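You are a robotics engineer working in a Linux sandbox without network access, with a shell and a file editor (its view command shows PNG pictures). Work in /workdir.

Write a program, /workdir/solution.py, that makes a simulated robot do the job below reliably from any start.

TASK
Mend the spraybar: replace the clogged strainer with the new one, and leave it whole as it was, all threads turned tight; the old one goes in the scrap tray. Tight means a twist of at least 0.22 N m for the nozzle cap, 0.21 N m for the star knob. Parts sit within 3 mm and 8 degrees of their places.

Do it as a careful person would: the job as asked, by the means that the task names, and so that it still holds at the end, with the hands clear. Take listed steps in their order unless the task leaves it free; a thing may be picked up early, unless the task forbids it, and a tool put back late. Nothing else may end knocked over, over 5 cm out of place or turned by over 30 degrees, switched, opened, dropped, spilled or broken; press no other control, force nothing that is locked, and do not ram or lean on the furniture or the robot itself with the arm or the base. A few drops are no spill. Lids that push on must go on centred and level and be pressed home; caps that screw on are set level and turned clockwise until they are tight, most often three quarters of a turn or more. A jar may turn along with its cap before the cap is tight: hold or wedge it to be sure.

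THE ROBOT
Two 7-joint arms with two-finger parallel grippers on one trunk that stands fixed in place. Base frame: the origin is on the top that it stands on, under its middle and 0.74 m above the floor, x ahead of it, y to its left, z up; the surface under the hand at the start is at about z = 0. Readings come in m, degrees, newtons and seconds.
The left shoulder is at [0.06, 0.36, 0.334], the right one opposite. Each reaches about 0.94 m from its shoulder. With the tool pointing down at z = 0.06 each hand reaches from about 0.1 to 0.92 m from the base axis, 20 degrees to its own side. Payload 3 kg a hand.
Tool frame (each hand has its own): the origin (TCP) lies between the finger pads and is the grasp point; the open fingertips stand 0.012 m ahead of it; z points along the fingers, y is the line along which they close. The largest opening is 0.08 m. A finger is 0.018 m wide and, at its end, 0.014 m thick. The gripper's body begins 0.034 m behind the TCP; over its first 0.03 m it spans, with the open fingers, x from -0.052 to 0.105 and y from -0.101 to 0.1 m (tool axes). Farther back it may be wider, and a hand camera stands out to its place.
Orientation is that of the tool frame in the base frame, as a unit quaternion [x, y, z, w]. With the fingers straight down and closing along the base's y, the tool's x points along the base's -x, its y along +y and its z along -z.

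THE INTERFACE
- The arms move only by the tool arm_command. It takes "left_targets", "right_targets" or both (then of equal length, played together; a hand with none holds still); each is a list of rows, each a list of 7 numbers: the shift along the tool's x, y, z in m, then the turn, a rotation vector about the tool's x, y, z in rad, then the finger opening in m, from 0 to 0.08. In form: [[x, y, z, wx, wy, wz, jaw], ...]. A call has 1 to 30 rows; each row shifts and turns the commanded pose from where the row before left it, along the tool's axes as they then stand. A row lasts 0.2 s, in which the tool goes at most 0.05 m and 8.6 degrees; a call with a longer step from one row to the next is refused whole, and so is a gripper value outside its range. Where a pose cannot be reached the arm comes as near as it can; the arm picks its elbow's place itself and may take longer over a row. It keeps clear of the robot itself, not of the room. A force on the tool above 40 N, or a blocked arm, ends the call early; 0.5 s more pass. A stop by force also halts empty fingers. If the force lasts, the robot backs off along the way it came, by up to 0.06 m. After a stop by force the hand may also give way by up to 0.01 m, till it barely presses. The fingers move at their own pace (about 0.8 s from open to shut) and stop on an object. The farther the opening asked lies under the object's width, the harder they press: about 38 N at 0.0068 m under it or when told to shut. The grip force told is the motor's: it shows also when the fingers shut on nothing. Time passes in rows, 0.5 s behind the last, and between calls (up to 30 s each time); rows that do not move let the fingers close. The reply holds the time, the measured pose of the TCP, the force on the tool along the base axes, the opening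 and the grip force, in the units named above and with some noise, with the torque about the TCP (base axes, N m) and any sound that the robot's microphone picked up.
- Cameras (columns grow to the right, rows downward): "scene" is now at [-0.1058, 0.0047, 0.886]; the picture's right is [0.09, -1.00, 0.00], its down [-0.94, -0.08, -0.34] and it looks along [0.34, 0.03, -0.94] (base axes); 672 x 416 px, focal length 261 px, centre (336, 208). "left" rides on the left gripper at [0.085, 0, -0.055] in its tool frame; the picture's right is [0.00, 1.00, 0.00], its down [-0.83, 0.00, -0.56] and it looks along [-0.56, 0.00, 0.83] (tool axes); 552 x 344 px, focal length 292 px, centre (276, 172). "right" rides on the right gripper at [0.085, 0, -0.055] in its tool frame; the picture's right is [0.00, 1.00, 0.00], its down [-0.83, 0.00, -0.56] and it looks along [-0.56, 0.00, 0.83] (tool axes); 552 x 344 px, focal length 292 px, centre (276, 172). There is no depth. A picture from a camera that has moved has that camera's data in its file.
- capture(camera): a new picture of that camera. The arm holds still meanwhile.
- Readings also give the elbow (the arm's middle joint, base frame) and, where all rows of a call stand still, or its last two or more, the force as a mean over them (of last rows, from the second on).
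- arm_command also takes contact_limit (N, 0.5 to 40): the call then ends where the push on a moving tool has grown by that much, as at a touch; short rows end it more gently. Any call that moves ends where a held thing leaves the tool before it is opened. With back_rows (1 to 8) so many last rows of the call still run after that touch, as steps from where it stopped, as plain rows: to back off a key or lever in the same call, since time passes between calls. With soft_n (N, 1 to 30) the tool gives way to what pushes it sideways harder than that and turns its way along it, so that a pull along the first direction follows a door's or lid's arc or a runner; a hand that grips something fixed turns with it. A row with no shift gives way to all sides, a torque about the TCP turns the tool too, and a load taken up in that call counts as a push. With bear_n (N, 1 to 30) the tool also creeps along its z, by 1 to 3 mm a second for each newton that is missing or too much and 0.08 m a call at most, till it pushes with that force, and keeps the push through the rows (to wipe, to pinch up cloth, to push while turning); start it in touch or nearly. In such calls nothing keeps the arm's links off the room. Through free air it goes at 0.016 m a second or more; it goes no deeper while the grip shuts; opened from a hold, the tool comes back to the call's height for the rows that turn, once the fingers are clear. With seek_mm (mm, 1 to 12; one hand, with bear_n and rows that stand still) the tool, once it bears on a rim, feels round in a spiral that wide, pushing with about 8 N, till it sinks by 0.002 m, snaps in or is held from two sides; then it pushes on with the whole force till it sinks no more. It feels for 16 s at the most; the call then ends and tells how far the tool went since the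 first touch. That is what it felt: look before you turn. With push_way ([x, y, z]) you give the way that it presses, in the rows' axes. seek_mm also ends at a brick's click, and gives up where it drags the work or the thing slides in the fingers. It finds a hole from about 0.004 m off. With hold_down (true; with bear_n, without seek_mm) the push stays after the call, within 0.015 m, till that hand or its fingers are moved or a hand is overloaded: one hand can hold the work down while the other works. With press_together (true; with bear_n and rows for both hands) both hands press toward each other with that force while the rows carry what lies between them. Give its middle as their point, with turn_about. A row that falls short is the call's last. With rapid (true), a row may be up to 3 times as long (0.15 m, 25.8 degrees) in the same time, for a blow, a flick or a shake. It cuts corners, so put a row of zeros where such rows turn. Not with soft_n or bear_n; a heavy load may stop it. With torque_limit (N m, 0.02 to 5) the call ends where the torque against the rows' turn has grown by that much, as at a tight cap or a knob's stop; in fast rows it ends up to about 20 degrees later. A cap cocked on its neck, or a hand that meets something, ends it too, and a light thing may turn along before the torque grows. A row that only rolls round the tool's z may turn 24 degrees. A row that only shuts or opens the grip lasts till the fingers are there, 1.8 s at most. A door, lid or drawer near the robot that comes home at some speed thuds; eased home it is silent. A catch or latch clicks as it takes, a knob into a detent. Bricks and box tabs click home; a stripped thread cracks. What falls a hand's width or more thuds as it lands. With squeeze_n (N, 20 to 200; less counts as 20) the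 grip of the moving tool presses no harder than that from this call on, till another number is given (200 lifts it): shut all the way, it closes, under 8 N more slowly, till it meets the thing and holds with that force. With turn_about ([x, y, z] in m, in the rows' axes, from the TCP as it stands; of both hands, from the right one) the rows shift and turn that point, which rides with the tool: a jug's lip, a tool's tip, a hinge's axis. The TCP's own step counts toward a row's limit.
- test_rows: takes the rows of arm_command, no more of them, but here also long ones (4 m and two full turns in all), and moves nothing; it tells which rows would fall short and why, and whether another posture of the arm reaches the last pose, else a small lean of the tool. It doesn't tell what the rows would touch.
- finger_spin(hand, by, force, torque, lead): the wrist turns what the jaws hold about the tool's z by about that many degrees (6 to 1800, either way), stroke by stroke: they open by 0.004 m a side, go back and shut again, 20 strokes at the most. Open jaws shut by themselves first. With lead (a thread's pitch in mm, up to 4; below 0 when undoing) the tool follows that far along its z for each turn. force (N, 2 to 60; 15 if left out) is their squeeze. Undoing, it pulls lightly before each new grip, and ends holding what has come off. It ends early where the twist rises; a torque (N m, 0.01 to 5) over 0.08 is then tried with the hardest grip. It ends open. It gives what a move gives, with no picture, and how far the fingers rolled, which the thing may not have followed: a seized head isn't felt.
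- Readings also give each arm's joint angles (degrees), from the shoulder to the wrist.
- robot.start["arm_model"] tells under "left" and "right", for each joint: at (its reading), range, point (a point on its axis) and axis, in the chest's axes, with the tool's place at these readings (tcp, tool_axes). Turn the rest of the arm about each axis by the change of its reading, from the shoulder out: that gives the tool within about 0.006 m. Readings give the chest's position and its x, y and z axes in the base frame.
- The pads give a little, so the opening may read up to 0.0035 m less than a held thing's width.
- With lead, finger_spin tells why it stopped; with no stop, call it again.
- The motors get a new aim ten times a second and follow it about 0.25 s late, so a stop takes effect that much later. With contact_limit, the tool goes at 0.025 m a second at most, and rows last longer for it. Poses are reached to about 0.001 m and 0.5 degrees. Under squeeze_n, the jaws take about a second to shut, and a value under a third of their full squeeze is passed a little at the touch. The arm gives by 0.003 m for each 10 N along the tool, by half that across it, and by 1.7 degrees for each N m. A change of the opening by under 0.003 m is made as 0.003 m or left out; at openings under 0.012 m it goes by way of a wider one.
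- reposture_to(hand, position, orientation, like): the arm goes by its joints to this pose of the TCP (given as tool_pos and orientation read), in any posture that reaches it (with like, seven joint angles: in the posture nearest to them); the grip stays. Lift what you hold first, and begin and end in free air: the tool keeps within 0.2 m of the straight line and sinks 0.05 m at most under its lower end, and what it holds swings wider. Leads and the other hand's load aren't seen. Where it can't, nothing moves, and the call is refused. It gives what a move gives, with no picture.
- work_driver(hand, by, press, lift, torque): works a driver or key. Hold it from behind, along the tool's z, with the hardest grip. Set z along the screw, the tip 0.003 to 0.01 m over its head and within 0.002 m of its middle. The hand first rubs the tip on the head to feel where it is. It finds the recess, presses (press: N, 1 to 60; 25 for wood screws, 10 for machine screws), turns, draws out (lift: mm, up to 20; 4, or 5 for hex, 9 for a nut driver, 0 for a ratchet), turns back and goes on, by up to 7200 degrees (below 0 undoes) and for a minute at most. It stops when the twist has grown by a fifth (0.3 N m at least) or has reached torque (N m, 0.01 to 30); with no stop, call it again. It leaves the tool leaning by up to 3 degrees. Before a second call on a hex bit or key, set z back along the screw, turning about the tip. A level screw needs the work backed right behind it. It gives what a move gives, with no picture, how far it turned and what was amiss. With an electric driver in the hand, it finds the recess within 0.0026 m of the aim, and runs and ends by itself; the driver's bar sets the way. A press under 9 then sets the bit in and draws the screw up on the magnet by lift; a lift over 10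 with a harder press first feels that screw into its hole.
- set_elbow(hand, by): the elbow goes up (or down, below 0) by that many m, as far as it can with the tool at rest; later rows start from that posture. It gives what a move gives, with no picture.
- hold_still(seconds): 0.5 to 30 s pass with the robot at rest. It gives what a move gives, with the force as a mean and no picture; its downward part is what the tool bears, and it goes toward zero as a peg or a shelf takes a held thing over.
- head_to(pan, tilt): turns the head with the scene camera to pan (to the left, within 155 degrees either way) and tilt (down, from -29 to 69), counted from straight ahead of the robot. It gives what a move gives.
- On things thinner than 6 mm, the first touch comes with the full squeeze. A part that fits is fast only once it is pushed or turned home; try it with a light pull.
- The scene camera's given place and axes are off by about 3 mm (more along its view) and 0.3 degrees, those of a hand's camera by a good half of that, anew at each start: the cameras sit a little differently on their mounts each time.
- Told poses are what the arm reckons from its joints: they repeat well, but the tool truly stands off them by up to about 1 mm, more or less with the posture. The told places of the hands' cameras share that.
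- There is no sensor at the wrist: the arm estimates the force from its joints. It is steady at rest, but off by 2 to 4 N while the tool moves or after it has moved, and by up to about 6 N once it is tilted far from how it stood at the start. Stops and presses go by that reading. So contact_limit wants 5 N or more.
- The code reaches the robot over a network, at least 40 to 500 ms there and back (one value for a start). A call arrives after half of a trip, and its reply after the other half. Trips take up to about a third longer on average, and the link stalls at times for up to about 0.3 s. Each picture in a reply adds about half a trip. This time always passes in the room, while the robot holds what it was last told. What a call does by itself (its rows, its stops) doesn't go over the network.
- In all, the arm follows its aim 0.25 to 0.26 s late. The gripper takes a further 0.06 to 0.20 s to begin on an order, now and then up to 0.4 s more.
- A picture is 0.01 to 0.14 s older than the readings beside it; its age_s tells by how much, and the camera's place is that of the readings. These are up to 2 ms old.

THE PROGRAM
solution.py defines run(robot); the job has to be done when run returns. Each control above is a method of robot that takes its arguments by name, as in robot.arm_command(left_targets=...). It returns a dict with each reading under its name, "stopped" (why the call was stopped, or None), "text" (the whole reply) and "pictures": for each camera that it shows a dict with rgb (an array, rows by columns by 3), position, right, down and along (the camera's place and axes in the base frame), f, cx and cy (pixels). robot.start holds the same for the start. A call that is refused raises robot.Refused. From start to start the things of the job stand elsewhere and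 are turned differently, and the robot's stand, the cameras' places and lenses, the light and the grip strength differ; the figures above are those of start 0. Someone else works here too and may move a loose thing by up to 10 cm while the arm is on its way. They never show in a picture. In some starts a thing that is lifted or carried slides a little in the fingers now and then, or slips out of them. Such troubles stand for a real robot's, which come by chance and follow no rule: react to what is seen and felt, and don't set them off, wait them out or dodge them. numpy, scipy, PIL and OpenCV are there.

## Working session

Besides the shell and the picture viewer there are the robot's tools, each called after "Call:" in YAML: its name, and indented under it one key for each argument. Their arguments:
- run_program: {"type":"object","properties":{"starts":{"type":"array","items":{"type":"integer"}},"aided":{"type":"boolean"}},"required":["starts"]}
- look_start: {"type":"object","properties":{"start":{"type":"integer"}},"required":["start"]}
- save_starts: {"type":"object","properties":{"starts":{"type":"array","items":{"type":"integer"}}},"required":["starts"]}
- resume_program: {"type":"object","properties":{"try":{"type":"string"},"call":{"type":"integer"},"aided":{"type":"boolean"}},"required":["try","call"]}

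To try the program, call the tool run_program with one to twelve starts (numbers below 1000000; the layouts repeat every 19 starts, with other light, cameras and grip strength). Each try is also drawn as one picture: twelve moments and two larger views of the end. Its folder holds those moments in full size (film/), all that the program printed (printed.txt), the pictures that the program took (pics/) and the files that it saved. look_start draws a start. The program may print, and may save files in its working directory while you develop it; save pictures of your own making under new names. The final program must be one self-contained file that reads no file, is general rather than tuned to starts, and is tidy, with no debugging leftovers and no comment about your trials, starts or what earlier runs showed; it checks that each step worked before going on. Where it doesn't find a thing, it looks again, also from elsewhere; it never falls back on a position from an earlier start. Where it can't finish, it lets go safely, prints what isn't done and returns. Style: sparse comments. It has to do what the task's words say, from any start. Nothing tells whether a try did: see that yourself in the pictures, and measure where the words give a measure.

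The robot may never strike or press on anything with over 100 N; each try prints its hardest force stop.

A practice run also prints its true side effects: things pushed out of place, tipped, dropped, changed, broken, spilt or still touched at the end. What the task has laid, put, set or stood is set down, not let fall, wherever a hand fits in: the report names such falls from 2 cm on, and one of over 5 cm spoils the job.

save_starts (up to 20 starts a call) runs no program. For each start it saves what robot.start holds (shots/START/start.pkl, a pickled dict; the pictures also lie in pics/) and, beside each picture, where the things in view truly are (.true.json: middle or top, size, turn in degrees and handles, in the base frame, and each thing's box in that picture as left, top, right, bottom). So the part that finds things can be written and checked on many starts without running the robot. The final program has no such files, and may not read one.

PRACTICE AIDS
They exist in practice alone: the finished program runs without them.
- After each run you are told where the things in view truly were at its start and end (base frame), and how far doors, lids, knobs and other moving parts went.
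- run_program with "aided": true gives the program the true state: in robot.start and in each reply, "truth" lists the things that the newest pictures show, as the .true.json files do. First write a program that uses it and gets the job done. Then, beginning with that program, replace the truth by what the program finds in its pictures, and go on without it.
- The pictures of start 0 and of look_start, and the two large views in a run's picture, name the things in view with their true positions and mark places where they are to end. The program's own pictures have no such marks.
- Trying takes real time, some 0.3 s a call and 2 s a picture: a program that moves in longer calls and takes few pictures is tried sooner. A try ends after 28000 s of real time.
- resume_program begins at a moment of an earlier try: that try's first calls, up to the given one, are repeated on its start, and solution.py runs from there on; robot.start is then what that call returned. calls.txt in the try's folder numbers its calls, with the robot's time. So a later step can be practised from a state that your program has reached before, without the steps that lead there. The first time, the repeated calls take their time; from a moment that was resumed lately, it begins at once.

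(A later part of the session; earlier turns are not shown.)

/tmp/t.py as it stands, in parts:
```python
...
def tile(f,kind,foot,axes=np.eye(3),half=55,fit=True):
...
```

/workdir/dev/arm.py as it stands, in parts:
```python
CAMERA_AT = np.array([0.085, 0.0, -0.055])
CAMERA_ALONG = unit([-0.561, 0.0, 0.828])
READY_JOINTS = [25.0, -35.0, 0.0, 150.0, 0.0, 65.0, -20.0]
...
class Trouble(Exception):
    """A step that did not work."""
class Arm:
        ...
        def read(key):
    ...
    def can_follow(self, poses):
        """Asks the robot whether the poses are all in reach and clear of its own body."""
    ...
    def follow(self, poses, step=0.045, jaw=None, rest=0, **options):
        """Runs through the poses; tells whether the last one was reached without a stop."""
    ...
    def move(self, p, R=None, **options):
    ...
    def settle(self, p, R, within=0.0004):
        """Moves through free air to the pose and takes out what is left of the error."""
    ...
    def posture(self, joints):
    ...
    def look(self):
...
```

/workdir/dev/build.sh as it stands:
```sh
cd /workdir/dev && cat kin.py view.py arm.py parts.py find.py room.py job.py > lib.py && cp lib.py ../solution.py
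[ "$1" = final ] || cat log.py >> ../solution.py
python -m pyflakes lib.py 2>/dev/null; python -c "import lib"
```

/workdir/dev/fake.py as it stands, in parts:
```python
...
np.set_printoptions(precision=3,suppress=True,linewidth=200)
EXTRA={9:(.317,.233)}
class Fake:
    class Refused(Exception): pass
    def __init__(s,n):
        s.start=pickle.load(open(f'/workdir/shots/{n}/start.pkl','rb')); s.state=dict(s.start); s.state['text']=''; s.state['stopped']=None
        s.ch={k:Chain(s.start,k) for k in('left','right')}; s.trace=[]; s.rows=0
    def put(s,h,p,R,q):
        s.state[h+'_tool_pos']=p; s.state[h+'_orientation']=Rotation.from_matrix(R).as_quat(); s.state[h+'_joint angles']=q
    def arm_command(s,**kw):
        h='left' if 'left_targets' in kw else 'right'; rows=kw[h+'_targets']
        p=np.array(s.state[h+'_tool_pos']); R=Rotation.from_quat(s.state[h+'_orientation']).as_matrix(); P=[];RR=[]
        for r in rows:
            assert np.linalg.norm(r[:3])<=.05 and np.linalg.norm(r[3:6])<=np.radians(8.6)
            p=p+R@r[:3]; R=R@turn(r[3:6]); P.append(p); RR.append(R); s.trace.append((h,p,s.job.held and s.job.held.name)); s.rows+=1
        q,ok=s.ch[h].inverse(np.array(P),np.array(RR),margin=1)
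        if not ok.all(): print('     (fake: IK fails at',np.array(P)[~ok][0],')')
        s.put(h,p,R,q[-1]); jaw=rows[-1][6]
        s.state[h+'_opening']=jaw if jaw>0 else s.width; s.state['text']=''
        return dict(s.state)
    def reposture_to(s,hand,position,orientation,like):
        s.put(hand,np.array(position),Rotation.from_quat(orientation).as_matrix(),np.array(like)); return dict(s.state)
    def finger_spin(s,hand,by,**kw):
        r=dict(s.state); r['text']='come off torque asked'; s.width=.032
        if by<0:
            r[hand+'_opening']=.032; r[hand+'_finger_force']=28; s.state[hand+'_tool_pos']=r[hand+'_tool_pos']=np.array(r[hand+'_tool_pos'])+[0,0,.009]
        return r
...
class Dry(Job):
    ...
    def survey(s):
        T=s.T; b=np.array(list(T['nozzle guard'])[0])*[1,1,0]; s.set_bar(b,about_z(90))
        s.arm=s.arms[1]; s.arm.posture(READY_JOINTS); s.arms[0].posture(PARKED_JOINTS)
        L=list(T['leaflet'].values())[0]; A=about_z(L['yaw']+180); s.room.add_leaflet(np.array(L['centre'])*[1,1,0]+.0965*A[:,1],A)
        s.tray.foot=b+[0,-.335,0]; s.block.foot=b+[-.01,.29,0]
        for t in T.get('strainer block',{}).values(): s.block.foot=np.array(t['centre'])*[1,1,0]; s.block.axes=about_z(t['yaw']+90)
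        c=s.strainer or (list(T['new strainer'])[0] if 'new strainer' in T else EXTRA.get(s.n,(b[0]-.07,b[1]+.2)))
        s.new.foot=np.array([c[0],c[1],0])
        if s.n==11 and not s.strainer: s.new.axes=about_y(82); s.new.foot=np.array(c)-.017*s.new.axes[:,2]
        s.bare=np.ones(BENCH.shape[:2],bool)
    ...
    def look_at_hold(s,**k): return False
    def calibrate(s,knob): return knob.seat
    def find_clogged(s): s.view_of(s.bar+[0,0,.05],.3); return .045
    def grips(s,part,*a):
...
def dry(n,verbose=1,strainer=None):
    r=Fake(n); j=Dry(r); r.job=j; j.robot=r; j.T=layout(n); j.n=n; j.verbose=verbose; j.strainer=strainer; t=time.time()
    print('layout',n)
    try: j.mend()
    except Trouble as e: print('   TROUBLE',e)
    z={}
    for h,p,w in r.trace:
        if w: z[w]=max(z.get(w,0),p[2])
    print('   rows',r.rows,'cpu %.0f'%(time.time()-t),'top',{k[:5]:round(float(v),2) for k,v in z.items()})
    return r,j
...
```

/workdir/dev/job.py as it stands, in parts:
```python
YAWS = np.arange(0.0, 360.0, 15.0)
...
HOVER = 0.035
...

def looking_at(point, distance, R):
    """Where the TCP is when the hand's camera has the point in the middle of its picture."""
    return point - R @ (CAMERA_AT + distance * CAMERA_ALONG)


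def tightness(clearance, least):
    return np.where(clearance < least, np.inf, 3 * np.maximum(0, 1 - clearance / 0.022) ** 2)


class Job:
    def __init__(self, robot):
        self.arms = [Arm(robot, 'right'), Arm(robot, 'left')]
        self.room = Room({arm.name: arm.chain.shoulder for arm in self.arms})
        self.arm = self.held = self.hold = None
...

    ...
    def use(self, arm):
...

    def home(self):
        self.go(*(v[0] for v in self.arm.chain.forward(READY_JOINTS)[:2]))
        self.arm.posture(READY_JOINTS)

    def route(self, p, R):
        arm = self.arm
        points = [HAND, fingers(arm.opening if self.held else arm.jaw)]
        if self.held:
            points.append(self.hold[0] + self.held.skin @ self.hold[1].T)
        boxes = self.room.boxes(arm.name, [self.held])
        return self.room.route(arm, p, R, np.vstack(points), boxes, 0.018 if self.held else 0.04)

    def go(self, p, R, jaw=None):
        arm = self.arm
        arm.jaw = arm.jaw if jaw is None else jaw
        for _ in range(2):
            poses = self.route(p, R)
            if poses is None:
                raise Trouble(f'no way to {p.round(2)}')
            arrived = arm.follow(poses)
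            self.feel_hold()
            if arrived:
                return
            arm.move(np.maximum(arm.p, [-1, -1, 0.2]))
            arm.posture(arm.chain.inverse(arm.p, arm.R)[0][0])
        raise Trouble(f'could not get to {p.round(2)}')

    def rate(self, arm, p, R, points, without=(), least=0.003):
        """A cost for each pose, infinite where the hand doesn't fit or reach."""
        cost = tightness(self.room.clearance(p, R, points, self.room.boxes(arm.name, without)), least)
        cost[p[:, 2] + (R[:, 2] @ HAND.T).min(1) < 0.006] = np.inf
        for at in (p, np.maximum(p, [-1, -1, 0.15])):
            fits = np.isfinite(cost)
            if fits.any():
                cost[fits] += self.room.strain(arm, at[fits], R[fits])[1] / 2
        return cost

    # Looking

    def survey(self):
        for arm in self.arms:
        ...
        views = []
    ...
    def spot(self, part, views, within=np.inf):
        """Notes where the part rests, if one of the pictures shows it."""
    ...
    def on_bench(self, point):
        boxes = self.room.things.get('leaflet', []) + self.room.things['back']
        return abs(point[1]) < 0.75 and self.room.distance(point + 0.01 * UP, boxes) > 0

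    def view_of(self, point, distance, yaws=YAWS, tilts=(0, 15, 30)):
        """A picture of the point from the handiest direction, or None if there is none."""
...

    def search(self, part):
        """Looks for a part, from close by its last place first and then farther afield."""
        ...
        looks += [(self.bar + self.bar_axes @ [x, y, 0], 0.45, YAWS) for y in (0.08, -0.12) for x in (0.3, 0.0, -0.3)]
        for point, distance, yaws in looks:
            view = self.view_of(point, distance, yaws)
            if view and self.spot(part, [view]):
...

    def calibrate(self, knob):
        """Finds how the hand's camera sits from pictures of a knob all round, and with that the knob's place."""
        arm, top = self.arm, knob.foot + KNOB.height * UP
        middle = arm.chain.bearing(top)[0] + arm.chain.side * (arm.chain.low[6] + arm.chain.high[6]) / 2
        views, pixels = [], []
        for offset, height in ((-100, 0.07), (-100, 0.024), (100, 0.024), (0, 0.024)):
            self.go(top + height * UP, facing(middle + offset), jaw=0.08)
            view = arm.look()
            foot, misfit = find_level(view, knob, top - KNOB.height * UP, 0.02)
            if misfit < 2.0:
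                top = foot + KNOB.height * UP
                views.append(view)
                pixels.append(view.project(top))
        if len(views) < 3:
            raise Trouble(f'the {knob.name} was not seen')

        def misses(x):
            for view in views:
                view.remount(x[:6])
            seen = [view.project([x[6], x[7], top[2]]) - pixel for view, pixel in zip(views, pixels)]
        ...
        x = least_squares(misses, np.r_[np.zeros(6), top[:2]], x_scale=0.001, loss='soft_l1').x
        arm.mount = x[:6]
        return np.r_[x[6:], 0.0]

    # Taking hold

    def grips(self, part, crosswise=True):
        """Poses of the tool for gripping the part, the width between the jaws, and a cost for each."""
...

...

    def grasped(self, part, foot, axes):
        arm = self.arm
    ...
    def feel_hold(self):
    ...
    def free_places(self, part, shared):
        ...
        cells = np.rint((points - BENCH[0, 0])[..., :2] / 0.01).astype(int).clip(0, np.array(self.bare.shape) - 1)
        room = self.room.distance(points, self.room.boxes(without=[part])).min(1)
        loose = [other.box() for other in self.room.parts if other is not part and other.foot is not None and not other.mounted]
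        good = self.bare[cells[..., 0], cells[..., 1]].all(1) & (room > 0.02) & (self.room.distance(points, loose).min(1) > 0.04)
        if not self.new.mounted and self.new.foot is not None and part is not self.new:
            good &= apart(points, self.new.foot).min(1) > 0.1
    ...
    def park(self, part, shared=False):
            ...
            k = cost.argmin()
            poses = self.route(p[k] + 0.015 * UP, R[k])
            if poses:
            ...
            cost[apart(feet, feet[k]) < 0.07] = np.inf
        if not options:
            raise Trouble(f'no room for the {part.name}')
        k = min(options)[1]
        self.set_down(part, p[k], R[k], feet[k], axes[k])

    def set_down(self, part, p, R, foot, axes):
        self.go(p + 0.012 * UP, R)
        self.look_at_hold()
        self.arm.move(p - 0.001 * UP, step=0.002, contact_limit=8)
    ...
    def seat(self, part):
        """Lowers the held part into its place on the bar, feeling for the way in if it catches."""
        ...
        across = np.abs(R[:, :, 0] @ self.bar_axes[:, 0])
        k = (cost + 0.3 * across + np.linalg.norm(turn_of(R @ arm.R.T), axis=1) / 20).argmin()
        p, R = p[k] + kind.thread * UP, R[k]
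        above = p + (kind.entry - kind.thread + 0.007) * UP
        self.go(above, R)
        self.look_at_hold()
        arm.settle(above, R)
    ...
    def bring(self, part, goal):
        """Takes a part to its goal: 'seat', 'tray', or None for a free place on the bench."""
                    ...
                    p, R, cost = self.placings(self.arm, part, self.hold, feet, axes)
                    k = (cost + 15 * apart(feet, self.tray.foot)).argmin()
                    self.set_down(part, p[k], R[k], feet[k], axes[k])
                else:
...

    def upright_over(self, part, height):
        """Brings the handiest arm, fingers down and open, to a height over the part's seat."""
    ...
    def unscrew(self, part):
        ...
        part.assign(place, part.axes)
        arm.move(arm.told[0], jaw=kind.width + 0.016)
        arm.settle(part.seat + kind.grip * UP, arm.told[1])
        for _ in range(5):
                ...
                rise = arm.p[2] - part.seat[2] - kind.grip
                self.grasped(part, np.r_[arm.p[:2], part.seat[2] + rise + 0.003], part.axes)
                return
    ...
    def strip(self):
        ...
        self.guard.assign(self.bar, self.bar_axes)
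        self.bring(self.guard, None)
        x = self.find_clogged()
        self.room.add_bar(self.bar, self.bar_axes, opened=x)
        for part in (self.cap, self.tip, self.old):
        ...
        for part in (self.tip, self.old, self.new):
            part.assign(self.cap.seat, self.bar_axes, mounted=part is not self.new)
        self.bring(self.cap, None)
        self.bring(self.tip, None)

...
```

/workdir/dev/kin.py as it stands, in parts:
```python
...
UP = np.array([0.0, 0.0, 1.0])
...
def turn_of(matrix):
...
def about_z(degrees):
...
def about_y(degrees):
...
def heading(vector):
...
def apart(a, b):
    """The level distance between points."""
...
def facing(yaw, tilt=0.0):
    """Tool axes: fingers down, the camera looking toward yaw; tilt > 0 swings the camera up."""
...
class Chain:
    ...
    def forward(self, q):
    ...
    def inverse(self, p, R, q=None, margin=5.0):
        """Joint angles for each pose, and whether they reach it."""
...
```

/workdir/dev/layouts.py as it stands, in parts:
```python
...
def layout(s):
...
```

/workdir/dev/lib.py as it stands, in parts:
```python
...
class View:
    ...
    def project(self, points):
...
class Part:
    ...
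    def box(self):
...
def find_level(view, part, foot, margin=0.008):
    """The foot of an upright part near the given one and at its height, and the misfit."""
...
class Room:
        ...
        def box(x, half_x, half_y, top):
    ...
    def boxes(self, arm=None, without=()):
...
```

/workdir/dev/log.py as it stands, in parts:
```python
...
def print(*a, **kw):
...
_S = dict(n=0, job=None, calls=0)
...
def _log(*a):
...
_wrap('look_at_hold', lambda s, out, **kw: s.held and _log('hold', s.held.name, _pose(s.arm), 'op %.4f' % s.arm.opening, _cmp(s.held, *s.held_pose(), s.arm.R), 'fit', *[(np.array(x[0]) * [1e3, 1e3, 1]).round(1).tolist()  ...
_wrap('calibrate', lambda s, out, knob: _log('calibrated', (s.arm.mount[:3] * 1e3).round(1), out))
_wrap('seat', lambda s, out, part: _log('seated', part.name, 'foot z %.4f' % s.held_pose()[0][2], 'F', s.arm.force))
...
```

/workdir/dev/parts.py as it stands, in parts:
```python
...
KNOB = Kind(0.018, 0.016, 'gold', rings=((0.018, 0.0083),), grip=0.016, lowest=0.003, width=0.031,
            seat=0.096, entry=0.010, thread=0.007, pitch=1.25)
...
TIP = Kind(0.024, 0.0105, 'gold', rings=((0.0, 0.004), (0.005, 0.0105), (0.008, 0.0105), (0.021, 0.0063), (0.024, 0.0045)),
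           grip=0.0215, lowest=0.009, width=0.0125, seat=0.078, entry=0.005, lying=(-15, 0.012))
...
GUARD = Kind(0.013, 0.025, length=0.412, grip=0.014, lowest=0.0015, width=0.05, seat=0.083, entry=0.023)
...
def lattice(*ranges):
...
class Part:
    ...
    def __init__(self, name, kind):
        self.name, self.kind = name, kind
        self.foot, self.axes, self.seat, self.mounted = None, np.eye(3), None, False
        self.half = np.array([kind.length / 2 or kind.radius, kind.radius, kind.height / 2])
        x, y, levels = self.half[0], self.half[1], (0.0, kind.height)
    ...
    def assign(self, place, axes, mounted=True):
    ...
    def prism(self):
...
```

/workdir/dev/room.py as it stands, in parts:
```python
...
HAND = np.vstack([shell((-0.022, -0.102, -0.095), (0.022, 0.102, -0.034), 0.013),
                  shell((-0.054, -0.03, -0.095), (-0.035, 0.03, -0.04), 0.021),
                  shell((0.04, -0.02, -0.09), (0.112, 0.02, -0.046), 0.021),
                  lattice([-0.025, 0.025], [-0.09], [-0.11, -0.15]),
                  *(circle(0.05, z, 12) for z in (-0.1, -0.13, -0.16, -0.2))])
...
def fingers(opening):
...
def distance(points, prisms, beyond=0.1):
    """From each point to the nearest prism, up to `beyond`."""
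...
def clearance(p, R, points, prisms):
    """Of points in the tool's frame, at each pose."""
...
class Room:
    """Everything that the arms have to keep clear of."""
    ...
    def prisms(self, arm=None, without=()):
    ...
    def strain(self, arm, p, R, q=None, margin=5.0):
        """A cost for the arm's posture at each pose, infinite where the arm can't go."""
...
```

```bash
cd /workdir/dev && cp job.py job_old.py && python - <<'E'
s=open('job.py').read()
def sub(a,b,new):
    global s
    i=s.index(a); j=s.index(b,i); s=s[:i]+new+s[j:]
s=s.replace("Room({arm.name: arm.chain.shoulder for arm in self.arms})","Room(self.arms)")
s=s.replace("np.maximum(0, 1 - clearance / 0.022)","np.maximum(0, 1 - clearance / 0.02)")
sub("    def home(self):","    # Looking",'''    def home(self):
        if not self.go(*(v[0] for v in self.arm.chain.forward(READY_JOINTS)[:2])):
            self.arm.move(np.maximum(self.arm.p, [-1, -1, 0.3]), contact_limit=15)
        self.arm.posture(READY_JOINTS)

    def way(self, p, R, lift=0.0):
        """Poses that lead to `lift` above (p, R), from where the arm can go on down; or None."""
        arm = self.arm
        points = [HAND, fingers(arm.opening if self.held else arm.jaw)]
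        if self.held:
            points.append(self.hold[0] + self.held.skin @ self.hold[1].T)
        ways = self.room.ways(arm, p + lift * UP, R, np.vstack(points), self.room.prisms(arm, [self.held]),
                              0.018 if self.held else 0.04)
        return next((poses for poses in islice(ways, 3) if arm.can_follow(poses + [(p, R)])), None)

    def go(self, p, R, lift=0.0, jaw=None):
        """Travels to `lift` above the pose; tells whether it got there."""
        arm = self.arm
        arm.jaw = arm.jaw if jaw is None else jaw
        for _ in range(2):
            poses = self.way(p, R, lift)
            if poses is None:
                return False
            arrived = arm.follow(poses)
            self.feel_hold()
            if arrived:
                return True
            arm.move(np.maximum(arm.p, [-1, -1, 0.2]), contact_limit=15)
            arm.posture(arm.chain.inverse(arm.p, arm.R)[0][0])
        return False

    def go_best(self, p, R, costs, lift=0.0, jaw=None):
        """Travels to the cheapest of the poses that an arm gets to; gives its index, or None."""
        for arm in sorted(costs, key=lambda arm: costs[arm].min()):
            for k in np.argsort(costs[arm])[:min(10, np.isfinite(costs[arm]).sum())]:
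                self.use(arm)
                if self.go(p[k], R[k], lift, jaw):
                    return k
        return None

    def rate(self, arm, p, R, points, without=(), least=0.003):
        """A cost for each pose, infinite where the hand doesn't fit or reach."""
        cost = tightness(clearance(p, R, points, self.room.prisms(arm, without)), least)
        cost[p[:, 2] + (R[:, 2] @ HAND.T).min(1) < 0.004] = np.inf
        for at in (p, np.maximum(p, [-1, -1, 0.15])):
            fits = np.isfinite(cost)
            if fits.any():
                cost[fits] += self.room.strain(arm, at[fits], R[fits]) / 2
        return cost + 0.6 * (arm is not self.arm)

''')
s=s.replace('''        boxes = self.room.things.get('leaflet', []) + self.room.things['back']
        return abs(point[1]) < 0.75 and self.room.distance(point + 0.01 * UP, boxes) > 0
''','''        prisms = self.room.things.get('leaflet', []) + self.room.things['back']
        return abs(point[1]) < 0.75 and distance(point + 0.01 * UP, prisms) > 0
''')
sub("    def view_of(","    def search(",'''    def view_of(self, point, away, yaws=YAWS, tilts=(0, 15, 30)):
        """A picture of the point from the handiest direction, or None if there is none."""
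        turns = lattice(yaws, tilts)
        R = facing(turns[:, 0], turns[:, 1])
        p = looking_at(point, away, R)
        sight = point + np.linspace(0.035 / away, 1, 40)[:, None, None] * (p + R @ CAMERA_AT - point)
        hidden = distance(sight, self.room.prisms(without=[part for part in self.room.parts if not part.mounted])).min(0) < 0.008
        base = np.where(p[:, 2] > 0.36, np.inf, 2.0 * hidden + 0.5 * (p[:, 2] > 0.3))
        costs = {arm: base + self.rate(arm, p, R, np.vstack([HAND, fingers(0.08)]), least=0.012)
                 + (swing(R, arm.R) / 6 if arm is self.arm else 0.9) for arm in self.arms}
        return None if self.go_best(p, R, costs, jaw=0.08) is None else self.arm.look()

''')
s=s.replace("for point, distance, yaws in looks:\n            view = self.view_of(point, distance, yaws)","for point, away, yaws in looks:\n            view = self.view_of(point, away, yaws)")
s=s.replace('''def looking_at(point, distance, R):
    """Where the TCP is when the hand's camera has the point in the middle of its picture."""
    return point - R @ (CAMERA_AT + distance * CAMERA_ALONG)


def tightness(clearance, least):
    return np.where(clearance < least, np.inf, 3 * np.maximum(0, 1 - clearance / 0.02) ** 2)
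''','''def looking_at(point, away, R):
    """Where the TCP is when the hand's camera has the point in the middle of its picture."""
    return point - R @ (CAMERA_AT + away * CAMERA_ALONG)


def tightness(gap, least):
    return np.where(gap < least, np.inf, 3 * np.maximum(0, 1 - gap / 0.02) ** 2)


def swing(a, b):
    """The angle between orientations, in radians."""
    return np.linalg.norm(turn_of(a @ b.T), axis=-1)
''')
sub("    def calibrate(","        def misses(x):",'''    def calibrate(self, knob):
        """Finds how the hand's camera sits from pictures of a knob from several sides, and with that the knob's place."""
        arm, top, working = self.arm, knob.foot + KNOB.height * UP, self.arm.told[1]
        views, pixels = [], []
        for offsets in ([0], [-105, -85, -65], [105, 85, 65], [0]):
            R = about_z(offsets) @ working
            p = np.tile(top + (0.024 if views else 0.06) * UP, (len(R), 1))
            cost = self.rate(arm, p, R, HAND, least=0.01) + np.arange(len(R))
            if self.go_best(p, R, {arm: cost}) is not None:
                view = arm.look()
                foot, misfit = find_level(view, knob, top - KNOB.height * UP, 0.02)
                if misfit < 2.0:
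                    top = foot + KNOB.height * UP
                    views.append(view)
                    pixels.append(view.project(top))
        if len(views) < 3:
            return

''')
s=s.replace("""        arm.mount = x[:6]
        return np.r_[x[6:], 0.0]
""","""        arm.mount = x[:6]
        knob.assign(x[6:], knob.axes)
""").replace("of a knob from several sides, and with that the knob's place.","of a knob from several sides.")
sub("    def grips(","    def grasped(",'''    def grips(self, part, tight):
        """Poses of the tool for gripping the part, the width between the jaws, and a cost for each."""
        kind, axis = part.kind, part.axes[:, 2]
        contact, lowest, width = part.foot + (kind.grip - 0.008) * axis, part.foot[2] + kind.lowest, kind.width
        tilts = (0, -8, 8, -15, 15) if part.mounted else (0, -8, 8, -15, 15, -25, 25, 35, 45)
        offsets = (0, -0.005, 0.005) if tight else (0,)
        if kind is GUARD:
            turns = lattice(heading(part.axes[:, 0]) + np.array([0, 180]), [0], [0])
        elif part.upright:
            yaws = np.arange(0, 360, 5) if tight else YAWS
            turns = lattice(heading(part.axes[:, 0]) + yaws, (*tilts, -35, 55, 62) if tight else tilts, offsets)
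        elif not tight:
            turns, lowest = lattice(heading(axis) + np.array([0, 180]), np.arange(-25, 55, 5), offsets), 0.0018
        else:
            turns = lattice(heading(axis) + np.array([90, 270]), tilts, offsets)
            contact, lowest, width = part.middle, 0.0018, kind.height + 0.002
        R = facing(turns[:, 0], turns[:, 1])
        lean = np.abs(np.sin(np.radians(turns[:, 1:2])))
        p = contact - R[:, :, 2] * (0.008 - 0.005 * lean * (not tight) if part.upright else 0.003) - R[:, :, 0] * turns[:, 2:]
        p[:, 2] = np.maximum(p[:, 2], lowest - 0.012 * R[:, 2, 2] + 0.009 * lean[:, 0])
        return p, R, width, 1.6 * lean[:, 0] + 150 * np.abs(turns[:, 2])

    def placings(self, arm, part, hold, feet, axes):
        """Poses of the tool that bring a part so held to the given ones, and their costs."""
        R = axes @ hold[1].T
        p = feet - R @ hold[0]
        return p, R, self.rate(arm, p, R, HAND, [part])

    def goals(self, part, goal):
        if goal == 'tray':
            feet = self.tray.foot + lattice([-0.03, 0, 0.03], [-0.02, 0, 0.02], [0.004]) @ self.tray.axes.T
            rest = (part.axes, 0.0 if part.upright else part.foot[2])
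            return (np.repeat(feet + rest[1] * UP, 12, 0), np.tile(about_z(YAWS[::2]) @ rest[0], (len(feet), 1, 1)))
        yaws = np.array([0.0, 180.0]) if part.kind in (GUARD, TIP) else YAWS
        return np.tile(part.seat, (len(yaws), 1)), about_z(yaws) @ part.seat_axes

    def onward(self, arm, part, p, R, cost, goal):
        """Adds to the costs of the best grips what it takes to reach the goal with them; the others get infinite."""
        total, known = np.full(len(cost), np.inf), {}
        for k in np.argsort(cost)[:np.isfinite(cost).sum()]:
            hold = R[k].T @ (part.foot - p[k]), R[k].T @ part.axes
            key = tuple(hold[1][:, [2, 0 if part.kind in (GUARD, TIP) else 2]].round(2).flat)
            if key not in known and cost[k] < total.min() + 1:
                known[key] = self.placings(arm, part, hold, *self.goals(part, goal))[2].min()
            total[k] = cost[k] + known.get(key, np.inf)
        return total + 1.5 * (goal == 'seat' and arm is not part.finder)

    def hover(self, part, goal):
        """Goes over the part; gives the pose and width for a grip, the play at the jaws, and whether the goal is in reach."""
        for tight, play in ((False, 0.012), (True, 0.007)):
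            p, R, width, base = self.grips(part, tight)
            points = HAND if part.mounted else np.vstack([HAND, fingers(width + play)])
            costs = {arm: base + self.rate(arm, p, R, points, [part], 0.001 if tight else 0.004) for arm in self.arms}
            for direct in (True, False):
                options = {arm: self.onward(arm, part, p, R, cost, goal) if direct and goal else cost for arm, cost in costs.items()}
                k = self.go_best(p, R, options, HOVER, jaw=min(0.08, width + (play if tight else 0.03)))
                if k is not None:
                    return p[k], R[k], width, play, direct
        raise Trouble(f'no hand fits at the {part.name}')

    def take(self, part, goal):
        """Grips a part and lifts it clear; tells whether this grip will do for the goal."""
        for _ in range(7):
            if part.foot is None:
                self.search(part)
            p, R, width, play, direct = self.hover(part, goal)
            arm, foot, axes = self.arm, part.foot, part.axes
            if not part.mounted:
                if not self.spot(part, [arm.look()], 0.012 if part.kind is GUARD else 0.15):
                    self.search(part)
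                    continue
                change = part.axes @ axes.T
                if apart(part.foot, foot) > play / 2 or swing(part.axes, axes) > 0.15:
                    continue
                change = about_z(heading(change[:, 0]))
                p, R = part.foot + change @ (p - foot), change @ R
            arm.move(p + HOVER / 2 * UP, R, jaw=width + play)
            if arm.move(p, step=0.004, contact_limit=12):
                arm.settle(p, R)
                arm.move(p, jaw=0.0, squeeze_n=40 if part.kind is GUARD else 25)
                if -0.005 < arm.opening - width < (0.01 if part.kind is TIP else 0.004):
                    self.grasped(part, part.foot, part.axes)
                    return direct
                arm.move(p, jaw=width + play)
            arm.move(p + HOVER * UP, step=0.01)
        raise Trouble(f'could not grip the {part.name}')

''')
s=s.replace('''        room = self.room.distance(points, self.room.boxes(without=[part])).min(1)
        loose = [other.box() for other in self.room.parts if other is not part and other.foot is not None and not other.mounted]
        good = self.bare[cells[..., 0], cells[..., 1]].all(1) & (room > 0.02) & (self.room.distance(points, loose).min(1) > 0.04)
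''','''        room = distance(points, self.room.prisms(without=[part]), 0.06).min(1)
        loose = [other.prism() for other in self.room.parts if other is not part and other.foot is not None and not other.mounted]
        good = self.bare[cells[..., 0], cells[..., 1]].all(1) & (room > 0.02) & (distance(points, loose, 0.05).min(1) > 0.04)
''')
s=s.replace("poses = self.route(p[k] + 0.015 * UP, R[k])","poses = self.way(p[k], R[k], 0.012)")
s=s.replace('''        if not options:
            raise Trouble(f'no room for the {part.name}')
        k = min(options)[1]
        self.set_down(part, p[k], R[k], feet[k], axes[k])

    def set_down(self, part, p, R, foot, axes):
        self.go(p + 0.012 * UP, R)
''','''        for _, k in sorted(options):
            if self.go(p[k], R[k], 0.012):
                return self.set_down(part, p[k], R[k], feet[k], axes[k])
        raise Trouble(f'no room for the {part.name}')

    def set_down(self, part, p, R, foot, axes):
''')
s=s.replace('''        k = (cost + 0.3 * across + np.linalg.norm(turn_of(R @ arm.R.T), axis=1) / 20).argmin()
        p, R = p[k] + kind.thread * UP, R[k]
        above = p + (kind.entry - kind.thread + 0.007) * UP
        self.go(above, R)
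''','''        k = self.go_best(p, R, {arm: cost + 0.3 * across + swing(R, arm.R) / 20}, kind.entry + 0.007)
        if k is None:
            raise Trouble(f'no way to bring the {part.name} to the bar')
        p, R, above = p[k] + kind.thread * UP, R[k], arm.told[0]
''')
s=s.replace('''                    k = (cost + 15 * apart(feet, self.tray.foot)).argmin()
''','''                    k = self.go_best(p, R, {self.arm: cost + 15 * apart(feet, self.tray.foot)}, 0.012)
                    if k is None:
                        raise Trouble('no way to the tray')
''')
sub("    def upright_over(","        arm.move(arm.told[0], jaw=kind.width + 0.016)",'''    def upright_over(self, part, lift):
        """Brings the handiest arm, fingers down and open, over the part's seat, turned so that the wrist has room to roll."""
        R = facing(heading(self.bar_axes[:, 0]) + YAWS)
        p = np.tile(part.seat + part.kind.grip * UP, (len(R), 1))
        costs = {}
        for arm in self.arms:
            cost = self.rate(arm, p, R, HAND, [part])
            costs[arm] = cost + sum(np.roll(cost.clip(0, 5), k) for k in range(-3, 4)) / 3
        if self.go_best(p, R, costs, lift, jaw=0.08) is None:
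            raise Trouble(f'the {part.name} is out of reach')

    def unscrew(self, part):
        kind = part.kind
        self.upright_over(part, 0.06 if kind is KNOB else 0.03)
        arm, R = self.arm, self.arm.told[1]
        if arm.mount is None and kind is KNOB:
            self.calibrate(part)
        else:
            for lift in (0.06, 0.026) if kind is KNOB else (0.03,):
                self.go(part.seat + kind.grip * UP, R, lift)
                place, misfit = find_level(arm.look(), part, part.seat, 0.02 if kind is KNOB else 0.008)
                if misfit < 2:
                    part.assign(place, part.axes)
        part.finder = arm
''')
s=s.replace("arm.settle(part.seat + kind.grip * UP, arm.told[1])","arm.settle(part.seat + kind.grip * UP, R)")
s=s.replace("part.seat[2] + rise + 0.003]","part.seat[2] + rise + 0.001]")
s=s.replace("""            part.assign(self.cap.seat, self.bar_axes, mounted=part is not self.new)
""","""            part.assign(self.cap.seat, self.bar_axes, mounted=part is not self.new)
            part.finder = self.cap.finder
""")
s=s.replace("""        self.bring(self.guard, None)
""","""        self.bring(self.guard, None)
        self.guard.finder = self.arm
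""")
open('job.py','w').write(s)
s=open('parts.py').read()
s=s.replace("""        self.foot, self.axes, self.seat, self.mounted = None, np.eye(3), None, False
""","""        self.foot, self.axes, self.mounted = None, np.eye(3), False
        self.seat = self.seat_axes = self.finder = None
""")
open('parts.py','w').write(s)
s=open('fake.py').read()
s=s.replace("EXTRA={9:(.317,.233)}","EXTRA={9:(.317,.233),13:(.35,.382),18:(.153,.489)}").replace("j.T=layout(n)","j.T=layout(24 if n==5 else n)")
s=s.replace("    def reposture_to","    def test_rows(s,**kw): return dict(text='ok')\n    def reposture_to")
s=s.replace("    def calibrate(s,knob): return knob.seat\n","    def calibrate(s,knob): s.arm.mount=np.zeros(6)\n")
s=s.replace("""        if s.n==11 and not s.strainer: s.new.axes=about_y(82)""","""        if s.n==11 and not s.strainer: s.new.axes=about_z(LY)@about_y(82)""").replace("class Fake:","LY=0\nclass Fake:")
open('fake.py','w').write(s)
s=open('log.py').read()
s=s.replace("(s.arm.mount[:3] * 1e3).round(1), out))","s.arm.mount is not None and (s.arm.mount[:3] * 1e3).round(1), knob.seat))")
s=s.replace("""            else:
                odd =""","""            elif name == 'test_rows':
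                if 'fall short' in r['text']: _log('   ? test', r['text'][r['text'].find('('):][:110])
            else:
                if name == 'finger_spin': _log('   spin', kw, 'q7 %.0f -> %.0f' % (_S['job'].arm.q[6], r[kw['hand'] + '_joint angles'][6]), 'z %.4f -> %.4f' % (_S['job'].arm.p[2], r[kw['hand'] + '_tool_pos'][2]))
                odd =""")
open('log.py','w').write(s)
E
python - <<'E'
from layouts import layout
print(layout(11)['new strainer'], layout(11)['strainer block'])
E
sh build.sh; export OMP_NUM_THREADS=1; (python fake.py 1 0 1 2 3 4 6 7 8 > /tmp/a.txt 2>&1 & python fake.py 1 9 11 12 13 15 16 17 18 >/tmp/b.txt 2>&1; wait); cat /tmp/a.txt /tmp/b.txt | grep -v -e 'clogged strainer [lr]' -e 'put  guard.*0.095' | cut -c1-170
```

```text
{(0.233, 0.361, 0.009): {'name': 'new strainer', 'centre': [0.233, 0.361, 0.009], 'size': [0.021, 0.021, 0.034], 'yaw': 89.0, 'tilt': 82, 'foot_top_z': [-0.008, 0.026]}} {(0.174, 0.324, 0.015): {'name': 'strainer block', 'centre': [0.174, 0.324, 0.015], 'size': [0.07, 0.09, 0.03], 'yaw': -104.0, 'tilt': 0, 'foot_top_z': [0.0, 0.03]}}
layout 0
   put  guard r [ 0.4   -0.54   0.013] y90 t-0 q[ -28   21    0  155    0    3 -118]
   take new strainer r [0.204 0.363 0.035] y180 t-25 q[  68   63    9   65   18   62 -117]
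   put  new strainer r [0.212 0.045 0.082] y180 t-25 q[  54   16   10  141   31   40 -144]
     (fake: IK fails at [ 0.21  -0.1    0.176] )
   rows 851 cpu 12 top {'right': 0.14, 'left ': 0.14, 'guard': 0.27, 'cap': 0.14, 'tip': 0.12, 'clogg': 0.16, 'new s': 0.16}
layout 1
   put  guard r [ 0.46  -0.34   0.013] y90 t0 q[  3  22   0 153   0   5 -87]
   take new strainer r [0.238 0.431 0.036] y150 t-15 q[ 72  77   6  38   9  61 -81]
   put  new strainer r [0.312 0.145 0.083] y-180 t-15 q[  55   29    6  118   15   42 -132]
   rows 782 cpu 11 top {'right': 0.14, 'left ': 0.14, 'guard': 0.14, 'cap': 0.14, 'tip': 0.12, 'clogg': 0.17, 'new s': 0.16}
layout 2
   put  guard r [ 0.46  -0.5    0.013] y90 t0 q[ -19   24    0  149    0    8 -109]
   take new strainer r [0.267 0.467 0.035] y60 t-25 q[79 74 -5 51 -5 31 23]
   put  new strainer r [0.312 0.145 0.082] y-180 t-25 q[  51   32    8  113   22   52 -138]
   rows 829 cpu 10 top {'right': 0.14, 'left ': 0.14, 'guard': 0.3, 'cap': 0.14, 'tip': 0.12, 'clogg': 0.15, 'new s': 0.16}
layout 3
   put  guard r [ 0.44  -0.5    0.013] y90 t-0 q[ -20   23    0  152    0    6 -110]
   take new strainer r [0.11  0.194 0.037] y-25 t15 q[ 70  32  13 126  22  20  86]
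   put  new strainer r [0.212 0.095 0.084] y5 t15 q[ 61  18   7 136  20  34  46]
   rows 864 cpu 10 top {'right': 0.14, 'left ': 0.14, 'guard': 0.3, 'cap': 0.14, 'tip': 0.12, 'clogg': 0.16, 'new s': 0.12}
layout 4
   put  guard r [ 0.5   -0.16   0.013] y90 t0 q[ 24  28   0 138   0  14 -66]
   take new strainer r [0.21  0.078 0.037] y15 t0 q[ 71  22   0 143   0  15  56]
   put  new strainer r [0.31  0.145 0.084] y-0 t0 q[ 64  26   0 124   0  30  64]
   rows 721 cpu 8 top {'right': 0.14, 'left ': 0.14, 'guard': 0.14, 'cap': 0.14, 'tip': 0.12, 'clogg': 0.15, 'new s': 0.12}
layout 6
   put  guard r [ 0.46  -0.4    0.013] y90 t-0 q[ -6  22   0 152   0   5 -96]
   take new strainer r [0.244 0.282 0.037] y15 t-8 q[ 79  44  -4 101  -8  31  67]
   put  new strainer r [0.309 0.145 0.084] y-0 t-8 q[ 70  25  -6 126 -11  25  75]
   rows 892 cpu 12 top {'right': 0.14, 'left ': 0.14, 'guard': 0.14, 'cap': 0.14, 'tip': 0.12, 'clogg': 0.15, 'new s': 0.14}
layout 7
   put  guard r [ 0.48  -0.3    0.013] y90 t-0 q[  8  24   0 148   0   8 -82]
   take new strainer r [0.335 0.275 0.036] y-165 t-15 q[  61   54    4   79    9   57 -137]
   put  new strainer r [0.262 0.145 0.083] y-180 t-15 q[  59   26    7  123   17   39 -129]
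   rows 754 cpu 9 top {'right': 0.14, 'left ': 0.14, 'guard': 0.14, 'cap': 0.14, 'tip': 0.12, 'clogg': 0.15, 'new s': 0.13}
layout 8
   put  guard r [ 0.46  -0.14   0.013] y90 t0 q[ 29  26   0 143   0  11 -61]
   take new strainer r [0.37  0.382 0.037] y-0 t-8 q[70 74 -3 43 -5 60 72]
   put  new strainer r [0.309 0.195 0.084] y-0 t-8 q[ 71  31  -5 116 -10  30  76]
   rows 710 cpu 7 top {'right': 0.14, 'left ': 0.14, 'guard': 0.14, 'cap': 0.14, 'tip': 0.12, 'clogg': 0.14, 'new s': 0.15}
layout 9
   put  guard r [ 0.44  -0.22   0.013] y120 t-0 q[  20   23    0  152    0    6 -100]
   take new strainer r [0.319 0.233 0.035] y-180 t-25 q[  55   48    8   91   19   55 -132]
   put  new strainer r [0.262 0.145 0.082] y180 t-25 q[  54   29    9  119   24   48 -136]
   rows 818 cpu 10 top {'right': 0.14, 'left ': 0.14, 'guard': 0.18, 'cap': 0.14, 'tip': 0.12, 'clogg': 0.15, 'new s': 0.12}
layout 11
   put  guard r [ 0.46  -0.38   0.013] y90 t-0 q[ -3  22   0 153   0   5 -93]
   TROUBLE no hand fits at the new strainer
   rows 397 cpu 10 top {'right': 0.14, 'left ': 0.14, 'guard': 0.29, 'cap': 0.14, 'tip': 0.14, 'clogg': 0.16}
layout 12
   put  guard r [ 0.42  -0.52   0.013] y90 t-0 q[ -24   22    0  154    0    4 -114]
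   take new strainer r [0.271 0.108 0.037] y-0 t8 q[ 59  28   5 130  11  26  54]
   put  new strainer r [0.211 0.095 0.084] y-0 t8 q[ 65  17   5 139  13  27  59]
   rows 807 cpu 11 top {'right': 0.14, 'left ': 0.14, 'guard': 0.24, 'cap': 0.14, 'tip': 0.11, 'clogg': 0.16, 'new s': 0.12}
layout 13
   put  guard r [ 0.46  -0.1    0.013] y90 t-0 q[ 33  28   0 139   0  13 -57]
   take new strainer l [0.35  0.385 0.035] y90 t35 q[-30  13  14 160  62  35  14]
   put  new strainer l [0.313 0.195 0.082] y0 t35 q[ 23   8   3 152  18  53  11]
   rows 746 cpu 8 top {'right': 0.14, 'left ': 0.14, 'guard': 0.14, 'cap': 0.14, 'tip': 0.12, 'clogg': 0.14, 'new s': 0.14}
layout 15
   put  guard r [ 0.5   -0.16   0.013] y90 t0 q[ 24  28   0 138   0  14 -66]
   take new strainer r [0.403 0.206 0.037] y-165 t-0 q[  59   44    0   99    0   37 -136]
   put  new strainer r [0.31  0.195 0.084] y180 t-0 q[  66   31    0  114    0   35 -114]
   rows 738 cpu 9 top {'right': 0.14, 'left ': 0.14, 'guard': 0.14, 'cap': 0.14, 'tip': 0.12, 'clogg': 0.14, 'new s': 0.12}
layout 16
   put  guard r [ 0.4   -0.48   0.013] y90 t-0 q[ -19   20    0  159    0    1 -109]
   take new strainer r [0.196 0.191 0.036] y-0 t-15 q[ 90  33 -12 123 -21  23  99]
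   put  new strainer r [0.258 0.045 0.083] y-0 t-15 q[ 81  14 -17 148 -37  16 100]
   rows 755 cpu 11 top {'right': 0.14, 'left ': 0.14, 'guard': 0.21, 'cap': 0.14, 'tip': 0.12, 'clogg': 0.16, 'new s': 0.15}
layout 17
   put  guard r [ 0.38  -0.52   0.013] y60 t-0 q[-27  20   0 160   0   0 -87]
   take new strainer r [0.364 0.01  0.035] y15 t25 q[ 42  30   5 124  14  48  20]
   put  new strainer r [0.312 0.095 0.082] y0 t25 q[ 48  26   8 122  23  49  38]
   rows 709 cpu 10 top {'right': 0.14, 'left ': 0.14, 'guard': 0.21, 'cap': 0.14, 'tip': 0.12, 'clogg': 0.13, 'new s': 0.12}
layout 18
   put  guard r [ 0.48  -0.2    0.013] y90 t0 q[ 21  26   0 144   0  10 -69]
   take new strainer l [0.154 0.492 0.035] y75 t45 q[-63  12   1 166  13  47   1]
   put  new strainer l [0.263 0.245 0.082] y-0 t45 q[ 18   7   2 157  16  60   6]
   rows 882 cpu 10 top {'right': 0.14, 'left ': 0.14, 'guard': 0.16, 'cap': 0.14, 'tip': 0.14, 'clogg': 0.16, 'new s': 0.16}
```

Call:
run_program:
  starts: [4,7,0,18]
  aided: true

```text
start 4: the program ran to its end; ended at 732 s after 245 calls; force stops 0; side effects: none; picture: runs/022_start4/film.png
truly, at the start (base frame, m): new strainer middle [0.21, 0.078, 0.017], turned 91.0 degrees; brass tip middle [0.31, 0.145, 0.09], turned -90.0 degrees; brass tip middle [0.31, 0.055, 0.09], turned -90.0 degrees; brass tip middle [0.31, -0.035, 0.09], turned -90.0 degrees; nozzle guard middle [0.31, 0.1, 0.089], turned -90.0 degrees; star knob middle [0.31, 0.288, 0.105], turned -90.0 degrees; star knob middle [0.31, -0.088, 0.105], turned -90.0 degrees; scrap tray top [0.31, -0.235, 0.004], turned -90.0 degrees; leaflet middle [0.635, 0.126, 0.133], turned -71.0 degrees; strainer block middle [0.3, 0.39, 0.015], turned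 -90.0 degrees; scrap tray middle [0.31, -0.235, 0.014], turned -90.0 degrees
truly, at the end (base frame, m): brass tip middle [0.31, 0.235, 0.09], turned -90.0 degrees; new strainer middle [0.31, 0.145, 0.066], turned 76.0 degrees; brass tip middle [0.235, 0.196, 0.009], turned 174.0 degrees; brass tip middle [0.31, 0.055, 0.09], turned -90.0 degrees; brass tip middle [0.31, -0.035, 0.09], turned -90.0 degrees; nozzle guard middle [0.48, -0.038, 0.007], turned -60.0 degrees; nozzle cap middle [0.31, 0.235, 0.075], turned -90.0 degrees; nozzle cap middle [0.459, 0.161, 0.015], turned -80.0 degrees; nozzle cap middle [0.31, 0.055, 0.075], turned -90.0 degrees; nozzle cap middle [0.31, -0.035, 0.075], turned -90.0 degrees; star knob middle [0.199, 0.201, 0.009], turned 62.0 degrees; star knob middle [0.42, -0.12, 0.009], turned 11.0 degrees; clogged strainer middle [0.338, -0.237, 0.021], turned -119.0 degrees; scrap tray top [0.31, -0.235, 0.004], turned -90.0 degrees; strainer block middle [0.3, 0.39, 0.015], turned -90.0 degrees; leaflet middle [0.635, 0.126, 0.133], turned -71.0 degrees
the tip slipped out
Not done: no hand fits at the tip

start 7: the program ran to its end; ended at 1250 s after 350 calls; force stops 0; side effects: none; picture: runs/022_start7/film.png
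truly, at the start (base frame, m): brass tip middle [0.26, 0.235, 0.09], turned -90.0 degrees; new strainer middle [0.333, 0.275, 0.017], turned -50.0 degrees; brass tip middle [0.26, 0.145, 0.09], turned -90.0 degrees; brass tip middle [0.26, 0.055, 0.09], turned -90.0 degrees; brass tip middle [0.26, -0.035, 0.09], turned -90.0 degrees; nozzle guard middle [0.26, 0.1, 0.089], turned -90.0 degrees; nozzle cap middle [0.26, 0.235, 0.075], turned -90.0 degrees; nozzle cap middle [0.26, 0.145, 0.075], turned -90.0 degrees; nozzle cap middle [0.26, 0.055, 0.075], turned -90.0 degrees; nozzle cap middle [0.26, -0.035, 0.075], turned -90.0 degrees; star knob middle [0.26, 0.288, 0.105], turned -90.0 degrees; star knob middle [0.26, -0.088, 0.105], turned -90.0 degrees; leaflet middle [0.583, 0.174, 0.133], turned -102.0 degrees
truly, at the end (base frame, m): brass tip middle [0.26, 0.235, 0.09], turned -90.0 degrees; brass tip middle [0.261, 0.145, 0.09], turned 90.0 degrees; brass tip middle [0.26, 0.055, 0.09], turned -90.0 degrees; brass tip middle [0.26, -0.035, 0.09], turned -90.0 degrees; nozzle guard middle [0.26, 0.1, 0.089], turned -90.0 degrees; nozzle cap middle [0.26, 0.235, 0.075], turned -90.0 degrees; nozzle cap middle [0.26, 0.145, 0.075], turned -96.0 degrees; nozzle cap middle [0.26, 0.055, 0.075], turned -90.0 degrees; nozzle cap middle [0.26, -0.035, 0.075], turned -90.0 degrees; star knob middle [0.26, 0.288, 0.105], turned 106.0 degrees; star knob middle [0.26, -0.088, 0.105], turned 116.0 degrees; clogged strainer middle [0.287, -0.214, 0.021], turned -125.0 degrees; scrap tray top [0.26, -0.235, 0.004], turned -90.0 degrees; leaflet middle [0.583, 0.174, 0.133], turned -102.0 degrees; strainer block middle [0.25, 0.39, 0.015], turned -90.0 degrees

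start 0: the program ran to its end; ended at 608 s after 146 calls; force stops 0; side effects: wj cap2 is still touched; picture: runs/022_start0/film.png
truly, at the start (base frame, m): new strainer middle [0.202, 0.363, 0.017], turned 37.0 degrees; nozzle guard middle [0.21, 0.0, 0.089], turned -90.0 degrees; star knob middle [0.21, 0.188, 0.105], turned -90.0 degrees; star knob middle [0.21, -0.188, 0.105], turned -90.0 degrees; scrap tray top [0.21, -0.335, 0.004], turned -90.0 degrees; leaflet middle [0.454, 0.014, 0.133], turned -78.0 degrees; penetrating oil can middle [0.64, -0.55, 0.099], turned -96.0 degrees
truly, at the end (base frame, m): brass tip middle [0.21, 0.135, 0.09], turned -90.0 degrees; new strainer middle [0.202, 0.363, 0.017], turned 37.0 degrees; brass tip middle [0.21, 0.045, 0.09], turned -90.0 degrees; nozzle guard middle [0.399, -0.54, 0.007], turned -90.0 degrees; nozzle cap middle [0.21, 0.135, 0.075], turned -90.0 degrees; nozzle cap middle [0.21, 0.045, 0.124], turned 110.0 degrees; nozzle cap middle [0.21, -0.045, 0.075], turned -90.0 degrees; nozzle cap middle [0.21, -0.135, 0.075], turned -90.0 degrees; star knob middle [0.32, 0.301, 0.009], turned -38.0 degrees; star knob middle [0.339, -0.24, 0.009], turned -41.0 degrees; clogged strainer middle [0.21, 0.045, 0.066], turned -90.0 degrees; scrap tray top [0.21, -0.335, 0.004], turned -90.0 degrees; leaflet middle [0.454, 0.014, 0.133], turned -78.0 degrees; strainer block middle [0.2, 0.29, 0.015], turned -90.0 degrees; scrap tray middle [0.21, -0.335, 0.014], turned -90.0 degrees
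Not done: no room for the cap

start 18: the program ran to its end; ended at 1060 s after 308 calls; force stops 0; side effects: wj guard is still touched; picture: runs/022_start18/film.png
truly, at the start (base frame, m): brass tip middle [0.26, 0.065, 0.09], turned -90.0 degrees; nozzle guard middle [0.26, 0.2, 0.089], turned -90.0 degrees; star knob middle [0.26, 0.388, 0.105], turned -90.0 degrees; star knob middle [0.26, 0.012, 0.105], turned -90.0 degrees; leaflet middle [0.457, 0.281, 0.133], turned -78.0 degrees; strainer block middle [0.25, 0.49, 0.015], turned -90.0 degrees
truly, at the end (base frame, m): brass tip middle [0.26, 0.335, 0.09], turned -90.0 degrees; new strainer middle [0.259, 0.245, 0.066], turned 50.0 degrees; brass tip middle [0.259, 0.245, 0.09], turned -96.0 degrees; brass tip middle [0.26, 0.155, 0.09], turned -90.0 degrees; nozzle guard middle [0.259, 0.2, 0.089], turned -90.0 degrees; nozzle cap middle [0.26, 0.335, 0.075], turned -90.0 degrees; nozzle cap middle [0.26, 0.245, 0.075], turned 18.0 degrees; nozzle cap middle [0.26, 0.155, 0.075], turned -90.0 degrees; star knob middle [0.16, 0.16, 0.009], turned 21.0 degrees; star knob middle [0.379, -0.019, 0.009], turned -40.0 degrees; leaflet middle [0.457, 0.281, 0.133], turned -78.0 degrees; strainer block middle [0.25, 0.49, 0.015], turned -90.0 degrees; scrap tray middle [0.26, -0.135, 0.014], turned -90.0 degrees
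Not done: the guard does not go in
```

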